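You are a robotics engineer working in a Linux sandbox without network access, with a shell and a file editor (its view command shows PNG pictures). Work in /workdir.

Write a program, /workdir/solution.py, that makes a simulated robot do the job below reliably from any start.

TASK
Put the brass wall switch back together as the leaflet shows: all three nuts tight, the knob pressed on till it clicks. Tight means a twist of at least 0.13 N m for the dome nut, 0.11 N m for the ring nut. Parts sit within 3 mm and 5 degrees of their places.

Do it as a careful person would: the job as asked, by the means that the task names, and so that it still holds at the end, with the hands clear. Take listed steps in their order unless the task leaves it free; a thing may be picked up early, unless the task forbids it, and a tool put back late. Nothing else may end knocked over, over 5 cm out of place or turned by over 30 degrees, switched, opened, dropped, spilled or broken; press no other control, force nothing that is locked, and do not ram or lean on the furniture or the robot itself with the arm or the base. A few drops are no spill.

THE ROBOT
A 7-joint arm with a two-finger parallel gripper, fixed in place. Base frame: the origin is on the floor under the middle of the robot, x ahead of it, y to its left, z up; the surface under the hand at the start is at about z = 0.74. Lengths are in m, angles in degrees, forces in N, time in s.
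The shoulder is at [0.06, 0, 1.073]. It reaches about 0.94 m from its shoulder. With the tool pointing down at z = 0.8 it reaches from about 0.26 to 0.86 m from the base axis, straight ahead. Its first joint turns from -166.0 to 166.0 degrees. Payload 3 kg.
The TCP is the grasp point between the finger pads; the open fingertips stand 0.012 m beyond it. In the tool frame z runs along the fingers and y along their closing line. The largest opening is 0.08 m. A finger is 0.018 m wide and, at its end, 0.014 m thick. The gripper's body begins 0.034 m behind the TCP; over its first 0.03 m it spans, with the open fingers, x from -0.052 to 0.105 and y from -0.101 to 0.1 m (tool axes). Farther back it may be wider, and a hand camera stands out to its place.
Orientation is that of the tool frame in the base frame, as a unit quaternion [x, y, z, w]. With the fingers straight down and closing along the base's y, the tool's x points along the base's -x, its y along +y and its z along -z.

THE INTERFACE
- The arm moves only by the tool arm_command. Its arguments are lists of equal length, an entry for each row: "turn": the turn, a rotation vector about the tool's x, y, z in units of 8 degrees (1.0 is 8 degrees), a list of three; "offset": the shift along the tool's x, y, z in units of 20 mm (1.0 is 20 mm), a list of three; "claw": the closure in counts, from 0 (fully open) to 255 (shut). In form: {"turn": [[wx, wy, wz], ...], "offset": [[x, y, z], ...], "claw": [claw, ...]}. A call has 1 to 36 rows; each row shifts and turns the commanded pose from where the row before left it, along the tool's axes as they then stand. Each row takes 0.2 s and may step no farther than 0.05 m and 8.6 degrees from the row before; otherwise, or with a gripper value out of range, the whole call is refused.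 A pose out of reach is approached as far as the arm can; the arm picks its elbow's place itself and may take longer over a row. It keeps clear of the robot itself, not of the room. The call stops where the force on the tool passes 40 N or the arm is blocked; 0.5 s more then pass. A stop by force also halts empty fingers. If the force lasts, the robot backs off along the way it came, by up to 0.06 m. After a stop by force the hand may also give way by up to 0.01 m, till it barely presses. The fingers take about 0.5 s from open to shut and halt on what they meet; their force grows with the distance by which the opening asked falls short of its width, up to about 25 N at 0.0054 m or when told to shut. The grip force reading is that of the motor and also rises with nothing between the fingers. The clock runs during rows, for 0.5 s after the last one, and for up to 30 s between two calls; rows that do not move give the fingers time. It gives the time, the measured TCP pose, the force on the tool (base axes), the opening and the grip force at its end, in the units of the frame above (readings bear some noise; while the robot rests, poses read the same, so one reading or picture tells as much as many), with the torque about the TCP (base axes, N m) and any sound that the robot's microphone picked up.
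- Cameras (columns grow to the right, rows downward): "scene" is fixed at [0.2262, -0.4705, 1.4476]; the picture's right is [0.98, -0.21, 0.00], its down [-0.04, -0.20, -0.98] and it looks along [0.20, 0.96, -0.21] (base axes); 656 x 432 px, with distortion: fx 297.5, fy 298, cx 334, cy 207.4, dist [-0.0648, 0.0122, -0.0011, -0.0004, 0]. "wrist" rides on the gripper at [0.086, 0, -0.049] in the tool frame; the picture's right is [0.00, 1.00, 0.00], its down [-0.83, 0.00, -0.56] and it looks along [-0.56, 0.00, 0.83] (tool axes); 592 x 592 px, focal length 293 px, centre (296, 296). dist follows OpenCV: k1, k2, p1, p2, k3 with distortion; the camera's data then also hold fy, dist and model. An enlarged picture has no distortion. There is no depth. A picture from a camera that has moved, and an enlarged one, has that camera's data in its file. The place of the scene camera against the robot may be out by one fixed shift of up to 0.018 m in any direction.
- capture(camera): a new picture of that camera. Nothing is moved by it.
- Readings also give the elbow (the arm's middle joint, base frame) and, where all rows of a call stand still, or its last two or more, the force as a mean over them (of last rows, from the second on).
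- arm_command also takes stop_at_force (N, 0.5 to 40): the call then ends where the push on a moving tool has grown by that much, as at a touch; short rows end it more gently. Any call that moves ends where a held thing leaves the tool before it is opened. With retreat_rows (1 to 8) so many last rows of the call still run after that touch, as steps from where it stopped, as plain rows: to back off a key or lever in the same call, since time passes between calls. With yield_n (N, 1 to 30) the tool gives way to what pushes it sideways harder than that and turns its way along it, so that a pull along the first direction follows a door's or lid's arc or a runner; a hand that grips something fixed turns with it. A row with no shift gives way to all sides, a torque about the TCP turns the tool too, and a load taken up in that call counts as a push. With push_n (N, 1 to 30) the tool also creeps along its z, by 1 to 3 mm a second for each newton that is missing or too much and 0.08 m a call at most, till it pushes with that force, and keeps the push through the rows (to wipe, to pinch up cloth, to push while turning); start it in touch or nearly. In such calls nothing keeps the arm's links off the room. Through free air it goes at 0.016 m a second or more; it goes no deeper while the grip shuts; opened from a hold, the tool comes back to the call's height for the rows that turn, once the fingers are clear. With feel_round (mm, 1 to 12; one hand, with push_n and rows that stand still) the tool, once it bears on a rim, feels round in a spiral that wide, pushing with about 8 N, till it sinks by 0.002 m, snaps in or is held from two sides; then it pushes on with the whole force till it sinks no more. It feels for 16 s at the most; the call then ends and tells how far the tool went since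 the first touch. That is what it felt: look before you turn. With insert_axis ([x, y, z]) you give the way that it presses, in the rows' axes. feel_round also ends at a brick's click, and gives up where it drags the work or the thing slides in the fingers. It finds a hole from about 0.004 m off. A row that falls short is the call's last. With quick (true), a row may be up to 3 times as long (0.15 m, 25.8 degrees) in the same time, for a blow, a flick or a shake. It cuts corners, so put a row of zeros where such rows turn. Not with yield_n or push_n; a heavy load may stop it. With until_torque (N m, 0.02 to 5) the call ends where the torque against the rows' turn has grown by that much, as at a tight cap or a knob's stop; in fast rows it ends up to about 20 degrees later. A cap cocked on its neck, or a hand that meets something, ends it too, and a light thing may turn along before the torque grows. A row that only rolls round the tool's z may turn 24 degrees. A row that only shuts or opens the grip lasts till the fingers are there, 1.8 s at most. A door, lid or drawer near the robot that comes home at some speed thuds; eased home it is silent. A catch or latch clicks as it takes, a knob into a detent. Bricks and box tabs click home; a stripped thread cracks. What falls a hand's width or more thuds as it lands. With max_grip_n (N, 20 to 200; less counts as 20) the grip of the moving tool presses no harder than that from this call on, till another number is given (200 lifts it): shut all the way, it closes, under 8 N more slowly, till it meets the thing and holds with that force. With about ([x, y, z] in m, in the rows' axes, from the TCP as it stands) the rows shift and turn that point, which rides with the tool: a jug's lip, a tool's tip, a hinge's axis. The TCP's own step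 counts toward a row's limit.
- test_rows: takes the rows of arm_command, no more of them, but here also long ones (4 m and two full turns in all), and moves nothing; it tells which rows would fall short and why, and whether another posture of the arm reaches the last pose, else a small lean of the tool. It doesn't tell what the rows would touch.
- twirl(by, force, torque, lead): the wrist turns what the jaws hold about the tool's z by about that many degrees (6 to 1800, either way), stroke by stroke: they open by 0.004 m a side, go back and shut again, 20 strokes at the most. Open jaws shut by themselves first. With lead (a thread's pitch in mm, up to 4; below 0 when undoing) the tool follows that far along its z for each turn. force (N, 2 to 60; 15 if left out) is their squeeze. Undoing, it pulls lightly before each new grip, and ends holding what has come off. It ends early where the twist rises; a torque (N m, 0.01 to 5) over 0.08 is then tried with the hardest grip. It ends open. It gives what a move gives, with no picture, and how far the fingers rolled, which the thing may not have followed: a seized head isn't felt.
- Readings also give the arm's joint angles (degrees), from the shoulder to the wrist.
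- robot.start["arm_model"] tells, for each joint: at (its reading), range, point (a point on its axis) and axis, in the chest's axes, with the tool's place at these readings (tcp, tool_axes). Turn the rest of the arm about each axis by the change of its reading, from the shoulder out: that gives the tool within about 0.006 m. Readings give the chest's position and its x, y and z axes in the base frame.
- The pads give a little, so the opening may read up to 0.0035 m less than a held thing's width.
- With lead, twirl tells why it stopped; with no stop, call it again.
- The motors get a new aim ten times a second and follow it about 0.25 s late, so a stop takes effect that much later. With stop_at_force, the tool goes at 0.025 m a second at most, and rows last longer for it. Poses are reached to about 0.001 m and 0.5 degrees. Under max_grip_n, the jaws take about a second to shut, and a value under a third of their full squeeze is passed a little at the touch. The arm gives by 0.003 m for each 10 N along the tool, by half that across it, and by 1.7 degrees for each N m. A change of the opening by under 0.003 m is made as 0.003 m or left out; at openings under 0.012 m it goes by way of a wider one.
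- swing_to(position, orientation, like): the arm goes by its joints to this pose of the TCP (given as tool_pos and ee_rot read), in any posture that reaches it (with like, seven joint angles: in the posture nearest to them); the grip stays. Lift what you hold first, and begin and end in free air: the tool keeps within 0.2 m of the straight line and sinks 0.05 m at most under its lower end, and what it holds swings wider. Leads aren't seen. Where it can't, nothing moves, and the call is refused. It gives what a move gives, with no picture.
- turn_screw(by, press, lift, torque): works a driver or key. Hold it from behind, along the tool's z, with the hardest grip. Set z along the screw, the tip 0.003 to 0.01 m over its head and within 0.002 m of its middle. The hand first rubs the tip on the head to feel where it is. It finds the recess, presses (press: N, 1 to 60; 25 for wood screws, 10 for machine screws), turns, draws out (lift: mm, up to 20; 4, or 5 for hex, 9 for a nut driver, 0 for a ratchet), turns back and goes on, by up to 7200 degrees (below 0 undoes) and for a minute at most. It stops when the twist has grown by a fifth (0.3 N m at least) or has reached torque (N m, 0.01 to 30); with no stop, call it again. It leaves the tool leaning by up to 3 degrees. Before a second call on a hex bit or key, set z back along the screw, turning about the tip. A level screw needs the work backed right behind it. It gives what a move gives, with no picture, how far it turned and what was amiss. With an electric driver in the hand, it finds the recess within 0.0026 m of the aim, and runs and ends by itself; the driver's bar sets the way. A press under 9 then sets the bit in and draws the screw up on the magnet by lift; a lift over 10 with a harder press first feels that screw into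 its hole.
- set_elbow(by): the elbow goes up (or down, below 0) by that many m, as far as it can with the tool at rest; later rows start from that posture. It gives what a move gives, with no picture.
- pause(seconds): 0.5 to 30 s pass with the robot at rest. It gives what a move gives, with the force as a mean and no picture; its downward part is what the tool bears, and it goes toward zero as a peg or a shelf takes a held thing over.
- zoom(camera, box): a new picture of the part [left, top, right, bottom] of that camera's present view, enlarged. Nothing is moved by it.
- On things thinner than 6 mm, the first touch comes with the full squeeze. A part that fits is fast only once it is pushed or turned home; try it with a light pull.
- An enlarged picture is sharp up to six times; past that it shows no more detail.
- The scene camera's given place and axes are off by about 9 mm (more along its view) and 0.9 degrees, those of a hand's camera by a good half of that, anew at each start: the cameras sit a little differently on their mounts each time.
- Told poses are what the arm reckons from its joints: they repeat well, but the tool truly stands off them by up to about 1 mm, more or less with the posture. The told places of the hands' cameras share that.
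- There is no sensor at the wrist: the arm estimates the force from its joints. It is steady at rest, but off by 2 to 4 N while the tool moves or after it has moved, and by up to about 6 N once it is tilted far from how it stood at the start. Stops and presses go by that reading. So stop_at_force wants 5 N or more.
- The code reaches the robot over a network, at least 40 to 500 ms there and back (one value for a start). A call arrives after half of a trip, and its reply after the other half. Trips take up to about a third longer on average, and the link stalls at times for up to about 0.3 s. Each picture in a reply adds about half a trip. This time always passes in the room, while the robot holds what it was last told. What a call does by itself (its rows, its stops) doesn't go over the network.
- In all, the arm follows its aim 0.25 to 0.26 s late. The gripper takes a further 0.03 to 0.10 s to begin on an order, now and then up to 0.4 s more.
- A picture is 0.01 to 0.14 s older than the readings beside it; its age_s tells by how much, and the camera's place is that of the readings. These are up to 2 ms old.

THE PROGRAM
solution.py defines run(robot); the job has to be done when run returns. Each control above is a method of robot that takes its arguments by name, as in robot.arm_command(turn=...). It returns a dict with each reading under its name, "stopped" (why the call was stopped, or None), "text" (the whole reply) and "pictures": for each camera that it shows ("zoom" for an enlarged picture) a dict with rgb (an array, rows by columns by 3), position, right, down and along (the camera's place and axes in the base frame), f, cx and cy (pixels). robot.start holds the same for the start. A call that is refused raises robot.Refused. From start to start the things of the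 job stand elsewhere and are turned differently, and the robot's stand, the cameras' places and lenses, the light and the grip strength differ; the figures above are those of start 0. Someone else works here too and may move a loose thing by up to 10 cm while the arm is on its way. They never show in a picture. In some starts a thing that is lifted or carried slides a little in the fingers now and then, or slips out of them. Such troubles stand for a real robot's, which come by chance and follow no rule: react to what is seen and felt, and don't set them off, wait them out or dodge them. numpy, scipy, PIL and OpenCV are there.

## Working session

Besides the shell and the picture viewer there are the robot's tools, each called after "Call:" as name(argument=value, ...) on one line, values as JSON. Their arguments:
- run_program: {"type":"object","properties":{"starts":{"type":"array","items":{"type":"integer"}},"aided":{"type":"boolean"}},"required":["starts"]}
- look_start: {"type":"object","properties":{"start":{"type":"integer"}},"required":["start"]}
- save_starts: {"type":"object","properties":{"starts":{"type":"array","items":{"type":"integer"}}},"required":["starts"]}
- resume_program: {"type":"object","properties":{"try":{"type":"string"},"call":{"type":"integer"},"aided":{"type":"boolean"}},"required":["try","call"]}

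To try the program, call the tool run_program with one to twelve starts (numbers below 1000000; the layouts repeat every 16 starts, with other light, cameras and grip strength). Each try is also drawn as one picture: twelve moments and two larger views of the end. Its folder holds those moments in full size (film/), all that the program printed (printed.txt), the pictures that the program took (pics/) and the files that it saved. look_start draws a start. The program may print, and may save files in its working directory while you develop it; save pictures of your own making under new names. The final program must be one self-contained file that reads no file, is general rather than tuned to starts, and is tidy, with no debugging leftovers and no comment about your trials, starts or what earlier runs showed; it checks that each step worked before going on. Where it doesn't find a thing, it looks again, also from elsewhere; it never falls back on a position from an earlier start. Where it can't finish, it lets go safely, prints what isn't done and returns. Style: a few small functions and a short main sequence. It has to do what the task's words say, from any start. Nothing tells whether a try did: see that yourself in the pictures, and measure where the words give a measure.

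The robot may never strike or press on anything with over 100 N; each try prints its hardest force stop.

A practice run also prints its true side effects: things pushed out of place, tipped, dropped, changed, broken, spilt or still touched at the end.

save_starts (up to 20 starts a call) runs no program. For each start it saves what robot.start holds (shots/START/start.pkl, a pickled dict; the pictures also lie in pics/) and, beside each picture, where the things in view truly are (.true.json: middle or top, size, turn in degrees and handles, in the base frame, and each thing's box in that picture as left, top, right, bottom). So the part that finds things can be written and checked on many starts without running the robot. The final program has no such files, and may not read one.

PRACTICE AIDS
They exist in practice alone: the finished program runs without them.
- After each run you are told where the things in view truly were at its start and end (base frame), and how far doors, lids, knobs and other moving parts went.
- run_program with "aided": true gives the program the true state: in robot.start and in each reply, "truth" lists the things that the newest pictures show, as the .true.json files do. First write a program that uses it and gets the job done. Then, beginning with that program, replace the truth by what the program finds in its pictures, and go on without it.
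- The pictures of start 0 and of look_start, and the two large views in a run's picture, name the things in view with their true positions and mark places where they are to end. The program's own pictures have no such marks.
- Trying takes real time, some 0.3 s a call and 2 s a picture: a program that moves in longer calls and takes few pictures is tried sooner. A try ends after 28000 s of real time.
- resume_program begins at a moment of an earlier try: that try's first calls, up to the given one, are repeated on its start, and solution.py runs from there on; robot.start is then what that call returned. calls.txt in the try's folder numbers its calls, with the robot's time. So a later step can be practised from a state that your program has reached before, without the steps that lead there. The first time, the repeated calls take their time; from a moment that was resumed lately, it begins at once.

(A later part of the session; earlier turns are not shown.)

```bash
cd /workdir; cat src/30_vision* src/35_search* src/37_fallen*
```

```text
class View:
    """A picture, with the camera's told pose, the correction to it, and what may stand in the way."""

    def __init__(self, picture, correction, blockers=()):
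        axes = Rotation.from_matrix(np.c_[picture["right"], picture["down"], picture["along"]])
        self.told = shift(*picture["position"])
        self.told[:3, :3] = axes.as_matrix()
        self.correction, self.blockers = correction, list(blockers)
        self.focal, self.centre = picture["f"], np.array([picture["cx"], picture["cy"]]) - 0.5
        self.rgb = np.asarray(picture["rgb"])
        self.tones = cv2.GaussianBlur(np.sqrt(self.rgb.astype(np.float32) + 4), (0, 0), 0.7)

    @property
    def camera(self):
        return self.told @ self.correction

    def pixels(self, local):
        return self.centre + self.focal * local[..., :2] / np.maximum(local[..., 2:], 1e-3)

    def project(self, points):
        return self.pixels(apply(inv(self.camera), points))

    def scale(self, pose):
        """Pixels to the metre at a place."""
        return self.focal / norm((self.camera - pose)[:3, 3])

    def contains(self, pixels, margin=3):
        return ((pixels > margin) & (pixels < np.array(self.rgb.shape[1::-1]) - 1 - margin)).all(-1)


def hidden(points, eye, solids):
    """Which points lie behind one of the convex solids, as seen from the eye."""
    behind = np.zeros(len(points), bool)
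    for planes in solids:
        rate = (eye - points) @ planes[:, :3].T
        reach = -(points @ planes[:, :3].T + planes[:, 3] + 0.08 * MM) / np.where(abs(rate) < 1e-12, 1e-12, rate)
        behind |= np.where(rate < 0, reach, 0).max(1).clip(0) < np.where(rate >= 0, reach, 1).min(1)
    return behind


def contour(shape, pose, view, spacing=4.0):
    """Points along the edges that the view should show: in the shape's frame, as pixels, and their normals."""
    edges = [shape.edges]
    for corners in shape.rounds:
        outline = cv2.convexHull(view.project(apply(pose, corners)).astype(np.float32), returnPoints=False)
        edges.append(sides(corners[outline.ravel()]))
    edges = np.concatenate(edges)
    ends = view.project(apply(pose, edges))
    runs = ends[:, 1] - ends[:, 0]
    lengths = np.linalg.norm(runs, axis=1).clip(1e-6, 2000)
    along = np.interp(np.arange(spacing / 2, lengths.sum(), spacing), np.r_[0, lengths.cumsum()], np.arange(len(edges) + 1))
    index, share = along.astype(int), (along % 1)[:, None]
    points = edges[index, 0] * (1 - share) + edges[index, 1] * share
    normals = runs[index, ::-1] * [1, -1] / np.linalg.norm(runs[index], axis=1, keepdims=True).clip(1e-6)
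    world = apply(pose, points)
    pixels = view.project(world)
    shown = view.contains(pixels)
    solids = [planes @ inv(pose) for planes in shape.solids] + view.blockers
    shown[shown] = ~hidden(world[shown], view.camera[:3, 3], solids)
    return points[shown], pixels[shown], normals[shown]


def nearest_edges(view, pixels, normals, reach):
    """How far along each normal the picture has its likeliest edge, and how clear that edge is (0 to 1)."""
    steps = np.arange(-reach - 1, reach + 1.01, 0.5)
    profile = 0
    for aside in (-1.5, 0, 1.5):
        spots = (pixels + aside * normals[:, ::-1] * [1, -1])[:, None] + steps[:, None] * normals[:, None]
        profile += cv2.remap(view.tones, spots.astype(np.float32), None, cv2.INTER_LINEAR, borderMode=cv2.BORDER_REPLICATE) / 3
    slope = np.linalg.norm(profile[:, 2:] - profile[:, :-2], axis=2)
    before, here, after, steps = slope[:, :-2], slope[:, 1:-1], slope[:, 2:], steps[2:-2]
    peaks = (here >= before) & (here >= after)
    best = np.arange(len(pixels)), (np.sqrt(here) * peaks * np.exp(-(steps / reach) ** 2)).argmax(1)
    fine = (before[best] - after[best]) / (before[best] - 2 * here[best] + after[best] - 1e-9)
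    return steps[best[1]] + fine.clip(-1, 1) / 4, ((here[best] - 0.08) / 0.4).clip(0, 1) * peaks.any(1)


def fit(shape, pose, views, freedom, reaches=(12, 8, 5, 3, 2), camera_freedom=None):
    """Moves a shape till its edges lie on those of the views. The freedoms give the doubt in each part of a
    step (see nudge); with camera_freedom the views' correction is fitted too."""
    doubt = np.r_[freedom, camera_freedom or []]
    step, correction = np.zeros(len(doubt)), views[0].correction

    def misses(trial):
        moved, camera = pose @ nudge(trial[:6]), correction @ nudge(trial[6:]) if camera_freedom else correction
        return np.concatenate([((view.pixels(apply(inv(view.told @ camera) @ moved, points)) - goals) * normals).sum(1)
                               for view, points, normals, goals, _ in matches])

    for reach in reaches:
        matches = []
        for view in views:
            points, pixels, normals = contour(shape, pose @ nudge(step[:6]), view)
            if len(points):
                offsets, clarity = nearest_edges(view, pixels, normals, reach)
                matches.append((view, points, normals, pixels + offsets[:, None] * normals, clarity))
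        if not matches:
            break
        miss, clarity = misses(step), np.concatenate([match[-1] for match in matches])
        slopes = np.stack([(misses(step + probe) - miss) / 1e-3 for probe in np.eye(len(step)) * 1e-3], 1)
        change, stiffness = np.zeros(len(step)), 10 / doubt ** 2
        for _ in range(8):
            weighted = slopes.T * clarity / (1 + ((miss + slopes @ change) * 4 / reach) ** 2)
            change = -np.linalg.solve(weighted @ slopes + np.diag(stiffness), weighted @ miss + stiffness * step)
        step += change
        for view in views if camera_freedom else ():
            view.correction = correction @ nudge(step[6:])
    return pose @ nudge(step[:6])


def support(shape, pose, view):
    """The share of the shape's edges that the view bears out."""
    _, pixels, normals = contour(shape, pose, view)
    if len(pixels) < 12:
        return 0.0
    offsets, clarity = nearest_edges(view, pixels, normals, 5)
    return float(np.mean(np.sqrt(clarity) * (abs(offsets) < 1.6)))
def colour_spots(kind, views, frame, area, count=1, taken=(), cell=2 * MM):
    """The places in an area (x0, x1, y0, y1) of a frame that most have a thing's colour, and how much they have it.
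    Taken are the corners of things that are known."""
    height, tint = COLOURS[kind]
    xs, ys = np.arange(*area[:2], cell), np.arange(*area[2:], cell)
    spots, tint = apply(frame, lattice(xs, ys, height * MM)), np.log(tint)
    likeness, seen = np.zeros(spots.shape[:2]), 0.2
    for view in views:
        pixels, eye = view.project(spots), view.camera[:3, 3]
        shown = view.contains(pixels) & (eye[2] - spots[..., 2] > 0.6 * norm(eye - spots, axis=2))
        shown[shown] = ~hidden(spots[shown], eye, view.blockers)
        if shown.any():
            tones = np.log(cv2.remap(view.tones, pixels.astype(np.float32), None, cv2.INTER_LINEAR)[shown])
            off = tones - np.median(tones, 0) - tint
            likeness[shown] += np.exp(-(off.mean(1) / 0.35) ** 2 - off.var(1) / tint.var() * 3)
            seen = seen + shown
    likeness = likeness / seen
    for corners in taken:
        outline = cv2.convexHull(((apply(inv(frame), corners)[:, :2] - area[::2]) / cell).astype(np.int32))
        cv2.fillConvexPoly(likeness, outline, 0)
    radius = norm(SHAPES[kind].points[:, :2], axis=1).max() / cell
    likeness, found = cv2.GaussianBlur(likeness, (0, 0), radius / 2), []
    for _ in range(count):
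        row, column = np.unravel_index(likeness.argmax(), likeness.shape)
        found.append((frame @ shift(xs[column], ys[row]), likeness[row, column]))
        cv2.circle(likeness, (int(column), int(row)), int(radius + 5), 0, -1)
    return found


def edge_map(view, scale):
    """The picture's edges as vectors: the angle is twice the edge's own, the length tends to 1 with its contrast."""
    down, across = np.gradient(cv2.GaussianBlur(view.tones, (0, 0), scale / 2), 1 / scale, axis=(0, 1))
    edges = ((across + 1j * down) ** 2).sum(2)
    return (np.dstack([edges.real, edges.imag]) / (abs(edges)[..., None] + 0.05)).astype(np.float32)


def match(shape, poses, moves, views, cell):
    """The one of the poses, shifted by one of the moves, at which the shape's edges fit the views best."""
    scores = np.zeros((len(poses), len(moves)))
    for view in [view for view in views if view.contains(view.project(apply(poses[0], shape.points))).any()]:
        scale = cell * view.scale(poses[0])
        edges = edge_map(view, scale)
        for row, pose in zip(scores, poses):
            points, _, normals = contour(shape, pose, view, 2 * scale)
            if len(points):
                pixels = view.pixels(apply(inv(view.camera) @ pose, points)[:, None] + moves @ view.camera[:3, :3])
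                wanted = np.c_[normals[:, 0] ** 2 - normals[:, 1] ** 2, 2 * normals.prod(1)] / (len(points) + 5)
                row += np.einsum("ijk,ik->j", cv2.remap(edges, pixels.astype(np.float32), None, cv2.INTER_LINEAR), wanted)
    pose, move = np.unravel_index(scores.argmax(), scores.shape)
    return shift(*moves[move]) @ poses[pose]


def sweep(shape, pose, views, span, angles, cell, plane=None):
    """The best match among all shifts within a span and all the angles, in the x-y plane of a frame or its own."""
    plane = pose if plane is None else plane
    poses = [plane @ turn(z=angle) @ inv(plane) @ pose for angle in angles]
    return match(shape, poses, shifts(span, cell) @ plane[:3, :3].T, views, cell)


def settle(shape, pose, views, freedom, reach):
    """Fits a shape that is within reach of its place; gives its pose and how well the views bear it out."""
    widest = max(4, reach * max(view.scale(pose) for view in views))
    pose = fit(shape, pose, views, freedom, np.geomspace(widest, 2, 6).round())
    shares = [support(shape, pose, view) for view in views]
    return pose, np.mean([share for share in shares if share] or [0])


def pin_down(kind, pose, views, angles=None):
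    """The pose of a thing that stands near a place, however it is turned, and how well the views bear it out."""
    shape = SHAPES[kind]
    size = np.ptp(shape.points, axis=0)[:2].max()
    if angles is None:
        angles = [0] if kind in ROUND else np.arange(0, 360 if kind == "plate" else 180, np.degrees(7 * MM / size))
    cell = 1.5 * MM + size / 300
    pose = sweep(shape, pose, views, 12 * MM + size / 7, angles, cell)
    return settle(shape, pose, views, (3, 3, 0.01, 0.01, 0.01, 0.01 if kind in ROUND else 5), 1.5 * cell)
class Ground:
    """The table with the known things on it, as something to lie on."""

    def __init__(self, things, table):
        points = points_of(things)
        self.tree, self.heights = cKDTree(points[:, :2]), np.append(points[:, 2], table)

    def under(self, points, radius=2.5 * MM):
        return self.heights[self.tree.query(points[:, :2], 40, distance_upper_bound=radius)[1]].max(1)


def lay(shape, lie):
    """The pose of a shape that lies in this way, with its middle over the origin."""
    points = apply(turn(*lie), shape.points)
    return shift(*-(points.min(0) + points.max(0))[:2] / 2, -points[:, 2].min()) @ turn(*lie)


def rough_poses(kind, place, span, views, ground):
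    """For each way that a part can lie, the best match within a span of a place."""
    shape, cell = SHAPES[kind], (2.5 if kind in STRIPS else 1.2) * MM
    moves = shifts(span, cell)
    moves[:, 2] = ground.under(moves + place[:3, 3], 4 * MM) - place[2, 3]
    for lie in [(0, 0)] + LIES.get(kind, []):
        angles = [0] if kind in ROUND and lie[1] != 90 else range(0, 360, 3 if kind in STRIPS else 10)
        yield match(shape, [shift(*place[:3, 3]) @ turn(z=angle) @ lay(shape, lie) for angle in angles], moves, views, cell)


def prop_up(shape, pose, views):
    """The best match of a part that may lean on something."""
    size = np.ptp(shape.points, axis=0).max()
    middle, cell = shift(z=shape.points[:, 2].max() / 2), MM + size / 120
    for plane in 2 * (turn(x=90), turn(y=90), turn()):
        pose = sweep(shape, pose, views, 4 * MM + size / 7, np.arange(-30, 31, 3 if size < 0.1 else 1.5), cell, pose @ middle @ plane)
    return pose


def appraise(kind, pose, views, ground):
    """Fits a part freely; gives its pose and how well the views bear it out, less if it would be mostly hidden or
    hang in the air."""
    pose, share = settle(SHAPES[kind], pose, views, (3, 3, 3, 8, 8, 0.01 if kind in ROUND else 8), 2 * MM)
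    points = Thing(kind, pose).points
    shown = 1 - np.mean([hidden(points, view.camera[:3, 3], view.blockers) for view in views])
    return pose, share * min(shown / 0.6, 1) - 0.1 * np.clip((points[:, 2] - ground.under(points)).min() / MM - 1.5, 0, 3)
```

```bash
cd /workdir; cat src/40_hand* src/45_room* src/50_bench*
```

```text
DOWN = turn(y=180)
SHOULDER = np.array([0.06, 0.0, 1.073])
FULL_STRETCH = 0.712
ROLL_RANGE = (-105, 195)
OPEN = 0.08
TIPS = 12 * MM


class Setback(Exception):
    """Something went wrong that another attempt may put right."""


def azimuth(pose):
    return np.degrees(np.arctan2(*(pose[:3, 3] - SHOULDER)[1::-1]))


def yaw(tool):
    """Where the hand camera looks, counted on the turn that the wrist can make."""
    middle = azimuth(tool) + np.mean(ROLL_RANGE)
    return middle + wrap(heading(tool @ turn(z=90)) - 90 - middle)


def tool_at(place, roll):
    """The tool pointing down at a place, its camera looking that many degrees left of straight out."""
    return shift(*place[:3, 3]) @ turn(z=azimuth(place) + roll) @ DOWN


def raised(tool, z):
    return shift(z=z - tool[2, 3]) @ tool


def wrist(tool):
    """Where the arm's wrist joint stands for a pose of the tool."""
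    toward = apply(inv(tool), SHOULDER) * (1, 1, 0)
    return apply(tool, (0, 0, -0.207) + 0.088 * toward / norm(toward))


def slack(tool):
    """How far a pose is from the outer and the inner end of the arm's reach; below zero it can't be taken."""
    stretch, folded = norm(wrist(tool) - SHOULDER), 0.33 + 0.08 * norm(tool[:2, 2])
    return min(FULL_STRETCH - stretch, stretch - folded) if ROLL_RANGE[0] <= yaw(tool) - azimuth(tool) <= ROLL_RANGE[1] else -1.0


def within_reach(tool, margin):
    """A pose drawn toward the shoulder as far as the arm's length asks."""
    excess = max(norm(wrist(tool) - SHOULDER) + margin - FULL_STRETCH, 0)
    return shift(*turn(z=azimuth(tool))[:3, 0] * -excess) @ tool


def path(start, goal, stride):
    """Poses along a straight line, turning the way that the wrist allows and drawn in where a turn needs more reach."""
    roll, way = yaw(goal) - yaw(start), (goal - start)[:3, 3]
    lean = step_between(turn(z=roll) @ start, goal)[3:]
    poses = [start]
    for share in np.linspace(0, 1, int(max(norm(way) / stride, (norm(lean) + abs(roll)) / 8)) + 2)[1:-1]:
        pose = shift(*start[:3, 3] + way * share) @ turn(z=roll * share) @ shift(*-start[:3, 3]) @ start @ turn(*lean * share)
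        poses.append(within_reach(pose, min(share, 1 - share) * abs(roll) * 0.3 * MM))
    return poses + [goal]


def fingers(opening):
    """The corners of the fingers' tips and shanks, in the tool frame."""
    tip, shank = ((0, 12), (14.5, 12), (14.5, -8), (0, -8)), ((7, -8), (16, -4), (27, -22), (27, -34), (17, -34))
    return [np.array([(x * MM, side * (opening / 2 + y * MM), z * MM) for x in (-half, half) for y, z in outline])
            for half, outline in ((9.5, tip), (11, shank)) for side in (-1, 1)]


class Hand:
    """The gripper and its camera. The load is the part that it holds, with its pose in the tool frame."""

    def __init__(self, robot):
        self.robot, self.reply, self.load, self.heard = robot, robot.start, None, ""
        self.aim, self.asked, self.correction = self.pose, self.opening, np.eye(4)
        self.mount = inv(self.pose) @ View(robot.start["pictures"]["wrist"], self.correction).told

    @property
    def pose(self):
        return shift(*self.reply["tool_pos"]) @ turn(*Rotation.from_quat(self.reply["ee_rot"]).as_rotvec(degrees=True))

    @property
    def opening(self):
        return self.reply["grip_width"]

    def rows(self, steps, openings=None, **guard):
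        """Runs steps (see nudge), each with an opening if these are given; tells whether all of them ran."""
        steps, openings = np.array(steps, float), openings or [self.asked] * len(steps)
        self.asked = openings[-1]
        self.reply = self.robot.arm_command(offset=(steps[:, :3] / 20).tolist(), turn=(steps[:, 3:] / 8).tolist(),
                                            claw=[round(255 * (1 - min(width / OPEN, 1))) for width in openings], **guard)
        self.heard += str(self.reply.get("heard", ""))
        if self.load and self.opening < 4 * MM:
            self.aim, self.load = self.pose, None
            raise Setback("a part slipped out of the fingers")
        return not self.reply["stopped"]

    def move(self, goal, stride=0.03, **guard):
        """Goes straight to a pose; tells whether it got there."""
        poses = path(self.aim, goal, stride) + [goal]
        steps = [step_between(*pair) for pair in zip(poses, poses[1:])]
        free = all(self.rows(steps[first:first + 36], **guard) for first in range(0, len(steps), 36))
        miss = step_between(goal, self.pose)
        arrived = free and norm(miss[:3]) < 5 and norm(miss[3:]) < 3
        trust = 0 if guard else 0.3 if norm(miss[:3]) < 2 else 1
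        self.aim = goal @ nudge(trust * miss) if arrived else self.pose
        if not arrived and not guard: log("short", miss, self.reply["stopped"])  # DEV
        return arrived

    def grip(self, opening):
        self.load = None
        self.rows([np.zeros(6)], [opening])

    def twirl(self, angle, pitch, torque):
        """Turns a nut by one stroke with the hardest grip; tells whether the twist rose to the torque."""
        self.reply = self.robot.twirl(by=angle, force=60, torque=torque, lead=pitch / MM)
        self.aim, self.asked = self.pose, self.opening
        return "rose to the torque" in str(self.reply["stopped"])

    def look(self, points=None, blockers=()):
        """A view of the points, enlarged to fit them, or else of what lies before the fingers."""
        whole = self.robot.start["pictures"]["wrist"]
        size = len(whole["rgb"])
        half, middle = size / 3, np.array([size / 2, size / 3])
        if points is not None:
            local = apply(inv(self.pose @ self.mount @ self.correction), points)
            pixels = size / 2 + whole["f"] * local[:, :2] / local[:, 2:].clip(1e-3)
            half = np.clip(np.ptp(pixels, axis=0).max() / 2 + 10, size / 12 + 1, size / 2)
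            middle = np.clip((pixels.min(0) + pixels.max(0)) / 2, half, size - half)
        reply = self.robot.zoom(camera="wrist", box=np.r_[middle - half, middle + half].round().astype(int).tolist())
        own = [half_spaces(apply(self.pose, corners)) for corners in fingers(self.opening)]
        return View(reply["pictures"]["zoom"], self.correction, own + list(blockers))
# The gripper's body, its camera and the wrist with a margin, as blocks in the tool frame (low and high corner).
BODY = MM * np.array([[(-26, -104, -60), (26, 104, -31)], [(-35, -107, -165), (35, 107, -57)],
                      [(-57, -25, -88), (-23, 25, -40)], [(66, -21, -92), (110, 21, -43)],
                      [(23, -13, -108), (80, 13, -65)], [(-50, -50, -300), (50, 50, -110)]])


def hand_blocks(opening, load=None):
    """The body, the fingers at an opening and the load, as blocks in the tool frame."""
    half = opening / 2 / MM
    blocks = [MM * np.sort([(-x, side * half, top), (x, side * (half + thickness), bottom)], 0)
              for x, thickness, top, bottom in ((9.5, 14.3, -9, 12), (11, 27, -34, -6)) for side in (-1, 1)]
    return np.array([*BODY, *blocks] + ([[load.points.min(0), load.points.max(0)]] if load else []))


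def lowest(tool, blocks):
    return tool[2, 3] + (blocks * tool[2, :3]).min(1).sum(1).min()


def clearance(tool, blocks, points):
    """How far the blocks and the wrist stay from the points, at a pose of the tool."""
    local = apply(inv(tool), points[norm(points[:, :2] - tool[:2, 3], axis=1) < 0.2])[:, None]
    gap = np.maximum(blocks[:, 0] - local, local - blocks[:, 1]).max(2).min(initial=1)
    return min(gap, norm(points - wrist(tool), axis=1).min() - 0.075)


@dataclass
class Grasp:
    """A way to hold a part: the tool's pose in the part's frame, the width held, the opening to come with, whether
    the part can be fitted from it, what speaks against it, and by how much the width may turn out otherwise."""
    tool: np.ndarray
    width: float
    opening: float
    direct: bool
    cost: float
    leeway: float = 2.5 * MM
    note: tuple = ()  # DEV


def pinch(frame, lean):
    """The tool over a frame, closing along its y and leaning, with the low corner of the fingertips at its height."""
    tool = DOWN @ turn(y=lean)
    low = np.array([-np.sign(lean) * 9 * MM, 0, TIPS])
    return frame @ shift(-tool[0, :3] @ (low * (0.4, 0, 0.8)), 0, -tool[2, :3] @ low) @ tool


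def holds(kind):
    """Each hold of a standing part: where along it (mm), the closing line's turn from its y, the width held, the
    spare opening and the height of the fingertips (mm), and whether the part can be fitted from this hold."""
    if kind in STRIPS:
        bar, width, tips = (0, 8, 1.7) if kind == "grid" else (-31, 13.6, 2.5)
        return ([(x, angle, 58, 10, tips, True) for x in (0, -15, 15, -30, 30) for angle in (0, 180)]
                + [(bar, angle, width, 16.5 - width, 2, False) for angle in (90, 270)])
    if kind in ROUND:
        width, tips = {"dome": (17.7, 4), "ring": (17.5, 2.5), "knob": (26.8, 6)}[kind]
        return [(0, angle, width, spare, tips, True) for angle in range(0, 360, 15) for spare in (8, 4.5)]
    return [(0, angle, 42 if angle % 180 == 0 else 27, 8, 21.5, angle % 180 == 0) for angle in range(0, 360, 90)]


def standing_grasps(part):
    for x, angle, width, spare, tips, direct in holds(part.kind):
        for lean in range(-40, 49, 8):
            yield Grasp(pinch(shift(x * MM, 0, tips * MM) @ turn(z=angle), lean), width * MM, (width + spare) * MM,
                        direct and not lean, abs(lean) / 10 + abs(x) / 10 + max(8 - spare, 0) / 1.5,
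                        note=(x, angle, lean, spare),  # DEV
                        )


def lying_grasps(part):
    """Grasps of a part that has fallen over. The best lean so that it can be set down most nearly upright."""
    height = part.shape.points[:, 2].max()
    waist = shift(z={"dome": 4.5, "ring": 4, "knob": 9}.get(part.kind, 24) * MM)
    spin = np.degrees(np.arctan2(part.pose[2, 1], part.pose[2, 0])) * (part.kind in ROUND)
    lines = [(waist @ turn(z=spin + angle), width * MM, spare) for _, angle, width, spare, *_ in holds(part.kind)]
    lines += [(shift(z=height / 2) @ turn(x=angle), height, 8) for angle in (90, -90) if part.kind != "dimmer"]
    for frame, width, spare in lines:
        up = (part.pose @ frame)[2]
        for lean in range(-32, 53, 4) if abs(up[1]) < 0.35 else ():
            tool = pinch(frame @ turn(y=np.degrees(np.arctan2(up[0], up[2]))) @ shift(z=-6 * MM), lean)
            left = min(tilt(DOWN @ turn(y=back) @ inv(tool)) for back in range(-24, 45, 4))
            yield Grasp(tool, width, width + spare * MM, False, left / 4 + 10 * abs(up[1]) + (8 - spare) / 1.5,
                        note=("lying", round(width * 1000), lean, round(left)),  # DEV
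                        )


def rough_grasps(part):
    """The last resort, to get a part out of a tight place: across it at any angle, so that it may shift in the grip."""
    for angle in range(0, 360, 15):
        points = apply(turn(z=-angle), part.points)
        low, (_, width, height) = points.min(0), np.ptp(points, axis=0)
        frame = turn(z=angle) @ shift(points[:, 0].mean(), low[1] + width / 2, low[2] + max(height / 2 - 8 * MM, 2 * MM))
        for lean in range(-40, 49, 3) if width < 0.07 else ():
            yield Grasp(inv(part.pose) @ pinch(frame, lean), width, width + 6 * MM, False,
                        25 + abs(lean) / 10 + width / MM / 5, width - 6 * MM,
                        note=("rough", angle, lean, round(width * 1000)),  # DEV
                        )


def best_grasp(part, things, table):
    """The grasp of a part that has most room and reach to spare, and its merit; one to fit it from comes first."""
    points, best = points_of(thing for thing in things if thing is not part), (None, -np.inf)
    lies = tilt(part.pose) > 35 and part.kind not in STRIPS
    for grasp in chain(lying_grasps(part) if lies else standing_grasps(part), rough_grasps(part)):
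        tool, blocks = part.pose @ grasp.tool, hand_blocks(grasp.opening)
        most = 8 + min(slack(tool) / MM, 30) / 6 - grasp.cost + 6 * grasp.direct
        if slack(tool) > 0 and most > best[1] and lowest(tool, blocks) > table + 0.8 * MM:
            room = min(clearance(tool, blocks, points), lowest(tool, BODY) - table + 2 * MM) / MM
            merit = most - 2.2 * max(5 - room, 0) - 0.3 * max(10 - room, 0)
            if room > 0.8 and merit > best[1]:
                best = grasp, merit
                grasp.note += (round(room, 1), round(slack(tool) / MM))  # DEV
    return best
TABLE = 0.74
RIM = 43 * MM


class Bench:
    """What is known of the table: the box and the leaflet, the parts on their seats by step, and the loose parts."""

    def __init__(self, box):
        self.box, self.table = box, box[2, 3]
        self.standing, self.seated, self.loose = [Thing("box", box)], {}, []
        self.handled, self.done = set(), []

    @property
    def fixed(self):
        return self.standing + list(self.seated.values())

    def others(self, part=None):
        return [thing for thing in self.fixed + self.loose if thing is not part]

    def finished(self):
        return [Thing(step.kind, step.seat(self.box)) for step in STEPS]

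    def stands(self, part):
        return tilt(part.pose) < 4 and abs(part.pose[2, 3] - self.table) < 3 * MM

    def merit(self, part, things):
        return best_grasp(part, things, self.table)[1]


def sight_box(view, guess):
    """The box's pose as one view has it, with a camera that may be out of place; None if it isn't there."""
    shape = SHAPES["box"]
    guesses = [sweep(shape, shift(z=rise * MM) @ guess, [view], 0.03, (-3, -1.5, 0, 1.5, 3), 2 * MM) for rise in range(-18, 19, 9)]
    pose, share = max((settle(shape, pose, [view], (10, 10, 15, 1, 1, 5), 4 * MM) for pose in guesses), key=lambda pair: pair[1])
    log("sight", round(share, 2), pose[:3, 3] * 1000)  # DEV
    return pose if share > 0.6 and view.contains(view.project(apply(pose, shape.points))).mean() > 0.8 else None


def find_box(hand):
    """Looks round for the box. Its frame has y away from the robot."""
    for bearing in azimuth(shift(*hand.robot.start["tool_pos"])) + np.array([-30, 0, -55, 25, -80, 50]):
        frame = shift(*SHOULDER[:2], TABLE) @ turn(z=bearing)
        hand.move(tool_at(frame @ shift(0.56, 0, 0.35), 0))
        view = hand.look()
        for spot, _ in colour_spots("box", [view], frame, (0.45, 0.9, -0.3, 0.3), 2):
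            box = sight_box(view, pin_down("box", spot, [view])[0])
            if box is not None:
                return upright(box, TABLE) @ turn(z=180 * (wrap(azimuth(box) - heading(box)) < 0))
    raise Setback("the box wasn't found")


def box_views(hand, box, stations):
    for *place, roll in stations:
        hand.move(tool_at(box @ shift(*place), roll))
        yield hand.look(Thing("box", box).crate(15))


def feel_table(hand, box):
    """The table's height, by a light touch of both fingers on the box's rim."""
    rim = box @ shift(z=RIM + TIPS) @ DOWN
    hand.grip(0.041)
    hand.move(shift(z=0.07) @ rim)
    hand.move(shift(z=0.012) @ rim)
    touched = not hand.move(shift(z=-0.012) @ rim, MM, stop_at_force=7)
    table = hand.pose[2, 3] - RIM - TIPS
    hand.move(shift(z=0.07) @ rim)
    if not touched or abs(table - box[2, 3]) > 0.009:
        raise Setback("the box's rim wasn't felt")
    return table


def calibrate(hand):
    """Finds the box, and from views all round it how the camera sits on the hand."""
    hand.grip(OPEN)
    box = find_box(hand)
    views = list(box_views(hand, box, [(-0.17, -0.04, 0.28, -90), (0, -0.06, 0.28, 0), (0.17, -0.04, 0.28, 90), (0, 0, 0.28, 180)]))
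    seen = [sight_box(view, box) for view in views]
    if any(pose is None for pose in seen):
        raise Setback("the box wasn't seen from all sides")
    box = shift(*np.mean(seen, 0)[:2, 3], TABLE) @ turn(z=heading(np.mean(seen, 0)))
    hand.correction = shift(*np.mean([(box - pose)[:3, 3] @ view.told[:3, :3] for view, pose in zip(views, seen)], 0))
    views += box_views(hand, box, [(0, 0, 0.13, roll) for roll in (180, 90, 0, -90)])
    box = upright(box, feel_table(hand, box))
    for view in views:
        view.correction = hand.correction
    for some in (views[:4], views):
        box = fit(SHAPES["box"], box, some, (5, 5, 0.001, 0.001, 0.001, 5), (10, 7, 5, 3, 3), [10, 10, 10, 1, 1, 1])
        for view in views:
            hand.correction = view.correction = some[0].correction
    log("mount", step_between(np.eye(4), hand.correction), box[:3, 3] * 1000, heading(box), np.array([support(SHAPES["box"], box, view) for view in views]))  # DEV
    if np.mean([support(SHAPES["box"], box, view) for view in views]) < 0.6:
        raise Setback("the views of the box disagree")
    return Bench(box)
```

```bash
cd /workdir; cat src/55_survey* src/60_handling*
```

```text
HEADROOM = 58 * MM
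TABLE_AREA = (-0.46, 0.46, -0.26, 0.16)


def travel(hand, bench, goal):
    """Goes up, over and down to a pose, no higher than it takes to keep clear, and gently with a load."""
    points, blocks = points_of(bench.others()), hand_blocks(hand.opening, hand.load)
    for height in bench.table + np.arange(0.07, 0.31, 0.01):
        start, end = (raised(pose, max(pose[2, 3], height)) for pose in (hand.aim, goal))
        if all(lowest(pose, blocks) > bench.table + HEADROOM and clearance(pose, blocks, points) > 5 * MM
               for pose in path(start, end, 0.02)):
            break
    for pose in (start, end, goal):
        if norm(step_between(hand.aim, pose)) > 1 and not hand.move(pose, 0.015 if hand.load else 0.03):
            raise Setback("the arm didn't get where it was sent")


def views_from(hand, bench, tools, points=None):
    hand.grip(OPEN)
    for tool in tools:
        travel(hand, bench, within_reach(tool, 0.015))
        yield hand.look(points)
        note_truth(bench)  # DEV


def examine(hand, bench, kind, place, span):
    """Looks from three sides for a part that may lie in any way within a span of a place. Gives its pose and how
    well the views bear it out."""
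    shape, ground = SHAPES[kind], Ground(bench.others(), bench.table)
    width = 2 * span / MM + np.ptp(shape.points, axis=0).max() / MM + 30
    tools = [tool_at(place @ shift(0, -0.02, 0.17), roll) for roll in (-75, 45, 165)]
    views = list(views_from(hand, bench, tools, apply(place, np.vstack([circle(width, 0), circle(width, 60)]))))
    stash("examine", views, kind=kind, place=place, span=span, box=bench.box, things=[(t.kind, t.pose) for t in bench.others()])  # DEV
    poses = list(rough_poses(kind, place, span, views, ground))
    poses += [prop_up(shape, pose, views) for pose in poses]
    seats = [step.rest(bench.box) for step in STEPS if step.kind == kind and step not in bench.seated]
    poses += [seat for seat in seats if norm((seat - place)[:2, 3]) < span]
    for view in views:
        view.blockers += solids_of(bench.others())
    pose, share = max((appraise(kind, pose, views, ground) for pose in poses), key=lambda pair: pair[1])
    log("examine", kind, round(share, 2), step_between(bench.box, pose)[:3], round(tilt(pose)), truth(kind, pose)); draw(views[1], [(kind, pose)], "examine")  # DEV
    return upright(pose, bench.table) if bench.stands(Thing(kind, pose)) else pose, share


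def find_fallen(hand, bench, kind, spots):
    """The pose of a part that may have fallen, or None. It is sought where its colour shows, then on the box."""
    extra = 0.02 * (kind in STRIPS)
    places = [(spot, 0.02 + extra, 0.15) for spot, likeness in spots if likeness > 0.15]
    best = None, 0.5
    for place, span, credit in places + [(bench.box @ shift(x), 0.056, 0) for x in (0, -0.07, 0.07)]:
        pose, share = examine(hand, bench, kind, place, span)
        best = max(best, (pose, share + credit * (share > 0.45)), key=lambda pair: pair[1])
        if best[1] > 0.7:
            break
    return best[0]


def find_standing(kind, spots, views):
    """The pose of a part that stands at one of the spots, or None."""
    pose, share, colour = None, 0, 0
    for spot, likeness in spots:
        if likeness > max(share * colour * 1.2, 0.2):
            pose, share, colour = max((pose, share, colour), (*pin_down(kind, spot, views), likeness), key=lambda entry: entry[1] * entry[2])
    log("survey", kind, round(share, 2), round(colour, 2), share and truth(kind, pose))  # DEV
    return pose if share > (0.75 if kind in STRIPS else 0.4) else None


def find_leaflet(views, box):
    pose, share = pin_down("leaflet", box @ shift(y=0.135), views, np.arange(-4, 4.1, 0.8))
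    log("leaflet", step_between(box, pose)[[0, 1, 5]], round(share, 2))  # DEV
    if share < 0.4:
        raise Setback("the leaflet wasn't found")
    return Thing("leaflet", pose)


def survey(hand, bench):
    """Looks over the table for the leaflet and the parts that are still wanted, the largest first. Those that aren't
    seen standing, and small ones of a kind that the hand has touched, are then sought from close by."""
    stations = [(-0.25, -0.06, -90), (0, -0.09, 0), (-0.25, -0.06, 90), (0, 0, 180), (0.25, -0.06, 90), (0.25, -0.06, -90)]
    views = list(views_from(hand, bench, [tool_at(bench.box @ shift(x, y, 0.29), roll) for x, y, roll in stations]))
    bench.loose, taken = [], [bench.standing[0].crate(3)]
    for view in views:
        view.blockers += bench.standing[0].solids[:2] + [part.solids[0] for part in bench.seated.values()]
    bench.standing[1:] = [find_leaflet(views, bench.box)]
    taken.append(bench.standing[1].points)
    for view in views:
        view.blockers += bench.standing[1].solids
    wanted = sorted((step.kind for step in STEPS if step not in bench.seated), key=list(COLOURS).index)
    for closely in (False, True):
        for kind in [kind for kind in wanted if closely or kind in STRIPS or kind not in bench.handled]:
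            spots = colour_spots(kind, views, bench.box, TABLE_AREA, 6, taken)
            pose = find_fallen(hand, bench, kind, spots) if closely else find_standing(kind, spots, views)
            if pose is not None:
                wanted.remove(kind)
                bench.loose.append(Thing(kind, pose))
                taken.append(bench.loose[-1].crate(2))
                for view in views:
                    view.blockers.append(half_spaces(taken[-1]))
HOVER = 0.135


def check_place(hand, bench, part):
    """Looks closely at a standing part and brings its pose up to date."""
    view = hand.look(part.crate(22), solids_of(bench.fixed))
    pose, share = pin_down(part.kind, part.pose, [view])
    log("check", part.kind, round(share, 2), step_between(part.pose, pose)[[0, 1, 5]]); draw(view, [(part.kind, pose)], "check")  # DEV
    if share < 0.45:
        raise Setback(f"the {part.kind} isn't where it was seen")
    part.pose = pose


def check_load(hand, bench):
    """Looks at the held part, which may have slid between the pads, and brings its pose up to date."""
    load, tool = hand.load, hand.pose
    held = Thing(load.kind, tool @ load.pose)
    view = hand.look(held.crate(6), solids_of(bench.fixed))
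    along_pads = abs(load.pose[1, :3]) < 0.7
    freedom = np.where(along_pads, (1, 1, 0.3), 0.3).tolist() + np.where(along_pads, 0.3, 1).tolist()
    pose, share = settle(held.shape, held.pose, [view], freedom, MM)
    log("load", load.kind, round(share, 2), step_between(held.pose, pose), hand.opening, truth(load.kind, pose)); draw(view, [(load.kind, pose)], "load")  # DEV
    if share < 0.8:
        slid = sweep(held.shape, held.pose, [view], 0.008, np.arange(-20, 21, 2), 0.5 * MM, tool @ turn(x=90))
        slid, more = settle(held.shape, slid, [view], np.multiply(freedom, 3), MM)
        log("slid", round(more, 2), step_between(held.pose, slid)); draw(view, [(load.kind, slid)], "slid")  # DEV
        pose = slid if more > share + 0.05 else pose
    load.pose = inv(tool) @ pose


def go_over(hand, bench, part):
    """Brings the hand over a part, turned for its best grasp; gives that grasp."""
    grasp, merit = best_grasp(part, bench.others(), bench.table)
    if grasp is None:
        raise Setback(f"there is no way to grasp the {part.kind}")
    log("grasp", part.kind, grasp.note, round(merit, 1), truth(part.kind, part.pose))  # DEV
    travel(hand, bench, raised(part.pose @ grasp.tool, part.points[:, 2].min() + HOVER))
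    return grasp


def descend(hand, goal, stride):
    """Goes down to a pose and stops at a touch; tries once more, since the force reading wavers."""
    return any(hand.move(goal, stride, stop_at_force=8) for _ in range(2))


def pick_up(hand, bench, part):
    """Takes a loose part; tells whether it can be fitted from this grasp."""
    bench.handled.add(part.kind)
    grasp = go_over(hand, bench, part)
    if bench.stands(part):
        hand.grip(OPEN)
        check_place(hand, bench, part)
        grasp = go_over(hand, bench, part)
    tool = part.pose @ grasp.tool
    hand.grip(grasp.opening)
    hand.move(raised(tool, hand.aim[2, 3] - 0.03))
    if descend(hand, shift(z=0.022) @ tool, 0.005):
        descend(hand, tool, 0.002)
    log("down", step_between(tool, hand.pose), hand.reply["stopped"] or "")  # DEV
    if hand.pose[2, 3] > tool[2, 3] + 2 * MM:
        raise Setback(f"the hand met something on its way to the {part.kind}")
    hand.grip(0)
    log("width", hand.opening, hand.reply["gripper_force"])  # DEV
    if abs(hand.opening - grasp.width + 0.7 * MM) > grasp.leeway:
        raise Setback(f"the fingers closed on {hand.opening / MM:.0f} mm instead of the {part.kind}")
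    bench.loose.remove(part)
    hand.load = Thing(part.kind, inv(grasp.tool))
    hand.load.pose[[0, 2], 3] = (inv(hand.pose) @ part.pose)[[0, 2], 3]
    hand.move(shift(z=0.004) @ hand.aim, 0.002)
    return grasp.direct


def landing(hand):
    """The tool's pose over a top at which the load comes down on it, as nearly upright as the hand's body allows."""
    blocks = hand_blocks(hand.opening + 0.007)
    for lean in np.linspace(np.degrees(np.arctan2(hand.load.pose[0, 2], -hand.load.pose[2, 2])), 0, 90):
        tool = DOWN @ turn(y=lean)
        points = apply(tool, hand.load.points)
        top = min(points[:, 2].min(), lowest(tool, blocks[len(BODY):]) - MM)
        if lowest(tool, BODY) > top:
            break
    return shift(*-(points.min(0) + points.max(0))[:2] / 2, -top) @ tool


def free_place(hand, bench):
    """A place before the box where the load can be set down and then be taken as it has to be fitted."""
    things, down = bench.others() + bench.finished(), landing(hand)
    points, blocks = points_of(things), hand_blocks(hand.opening + 0.01, hand.load)
    spots = apply(bench.box, lattice(np.arange(-0.32, 0.33, 0.02), np.arange(-0.17, -0.04, 0.02), 0).reshape(-1, 3))
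    for room, merit in ((20 * MM, 17), (10 * MM, 15), (4 * MM, 10)):
        for spot in sorted(spots, key=lambda spot: norm(spot - hand.pose[:3, 3])):
            for angle in sorted(range(-150, 181, 30), key=abs):
                place = shift(*spot) @ turn(z=yaw(hand.pose) + angle)
                part = Thing(hand.load.kind, upright(place @ down @ hand.load.pose, bench.table))
                if (slack(place @ down) > 0.02 and apply(inv(bench.box), part.points)[:, 1].min() > -0.215
                        and clearance(place @ down, blocks, points) > room and bench.merit(part, things) > merit):
                    return place
    raise Setback("there is no free place on the table")


def let_go(hand, bench):
    """Opens a little and draws straight up."""
    hand.grip(min(hand.opening + (3.5 if hand.opening < 0.015 else 7) * MM, OPEN))
    hand.move(raised(hand.aim, max(hand.aim[2, 3], bench.table + HOVER)), 0.01)


def set_down(hand, bench):
    """Puts the load on a free place. One that couldn't be turned quite upright is let fall into its balance and
    looked at."""
    place, kind = free_place(hand, bench), hand.load.kind
    travel(hand, bench, shift(z=0.045) @ place @ landing(hand))
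    check_load(hand, bench)
    goal = place @ landing(hand)
    part = Thing(kind, goal @ hand.load.pose)
    log("set down", kind, step_between(bench.box, place)[[0, 1, 5]], "lean", round(180 - tilt(goal)), "tilt", round(tilt(part.pose)), "gap", (part.points[:, 2].min() - bench.table) * 1000)  # DEV
    if descend(hand, shift(z=0.005) @ goal, 0.004):
        hand.move(shift(z=-MM) @ goal, 0.0012, stop_at_force=6)
    let_go(hand, bench)
    if not bench.stands(part):
        part.pose, share = examine(hand, bench, kind, shift(*place[:3, 3]) @ turn(z=heading(bench.box)), 0.02)
        if share < 0.45:
            raise Setback(f"the {kind} isn't where it was put")
    bench.loose.append(Thing(kind, upright(part.pose, bench.table)) if bench.stands(part) else part)


def take(hand, bench, part):
    """Picks up a part, or else the neighbour that is in its way; tells whether the part can now be fitted."""
    first = part
    if bench.merit(part, bench.others()) < min(bench.merit(part, bench.fixed) - 4, 3):
        first = max((other for other in bench.loose if other is not part),
                    key=lambda other: (bench.merit(other, bench.others()) > -np.inf, bench.merit(part, bench.others(other))))
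    return pick_up(hand, bench, first) and first is part


def hemmed_in(bench, part):
    """Whether the assembly will leave too little room for the hand by the time that a part is wanted."""
    later = bench.fixed + bench.finished()[:[step.kind for step in STEPS].index(part.kind)]
    return bench.merit(part, later) < min(bench.merit(part, bench.others()) - 1, 6)


def clear_the_way(hand, bench):
    """Stands fallen parts up on free places, and moves there those that would be hemmed in."""
    for _ in range(10):
        part = next((part for part in bench.loose if not bench.stands(part) or hemmed_in(bench, part)), None)
        if part is None:
            return
        take(hand, bench, part)
        set_down(hand, bench)
    raise Setback(f"the {part.kind} couldn't be stood on a free place")


def fetch(hand, bench, kind):
    """Takes a part of this kind so that it can be fitted; one that stands awkwardly is first moved."""
    for _ in range(4):
        parts = [part for part in bench.loose if part.kind == kind]
        if not parts:
            raise Setback(f"no {kind} was found")
        if take(hand, bench, max(parts, key=lambda part: bench.merit(part, bench.others()))):
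            return
        set_down(hand, bench)
    raise Setback(f"the {kind} couldn't be taken upright")
```

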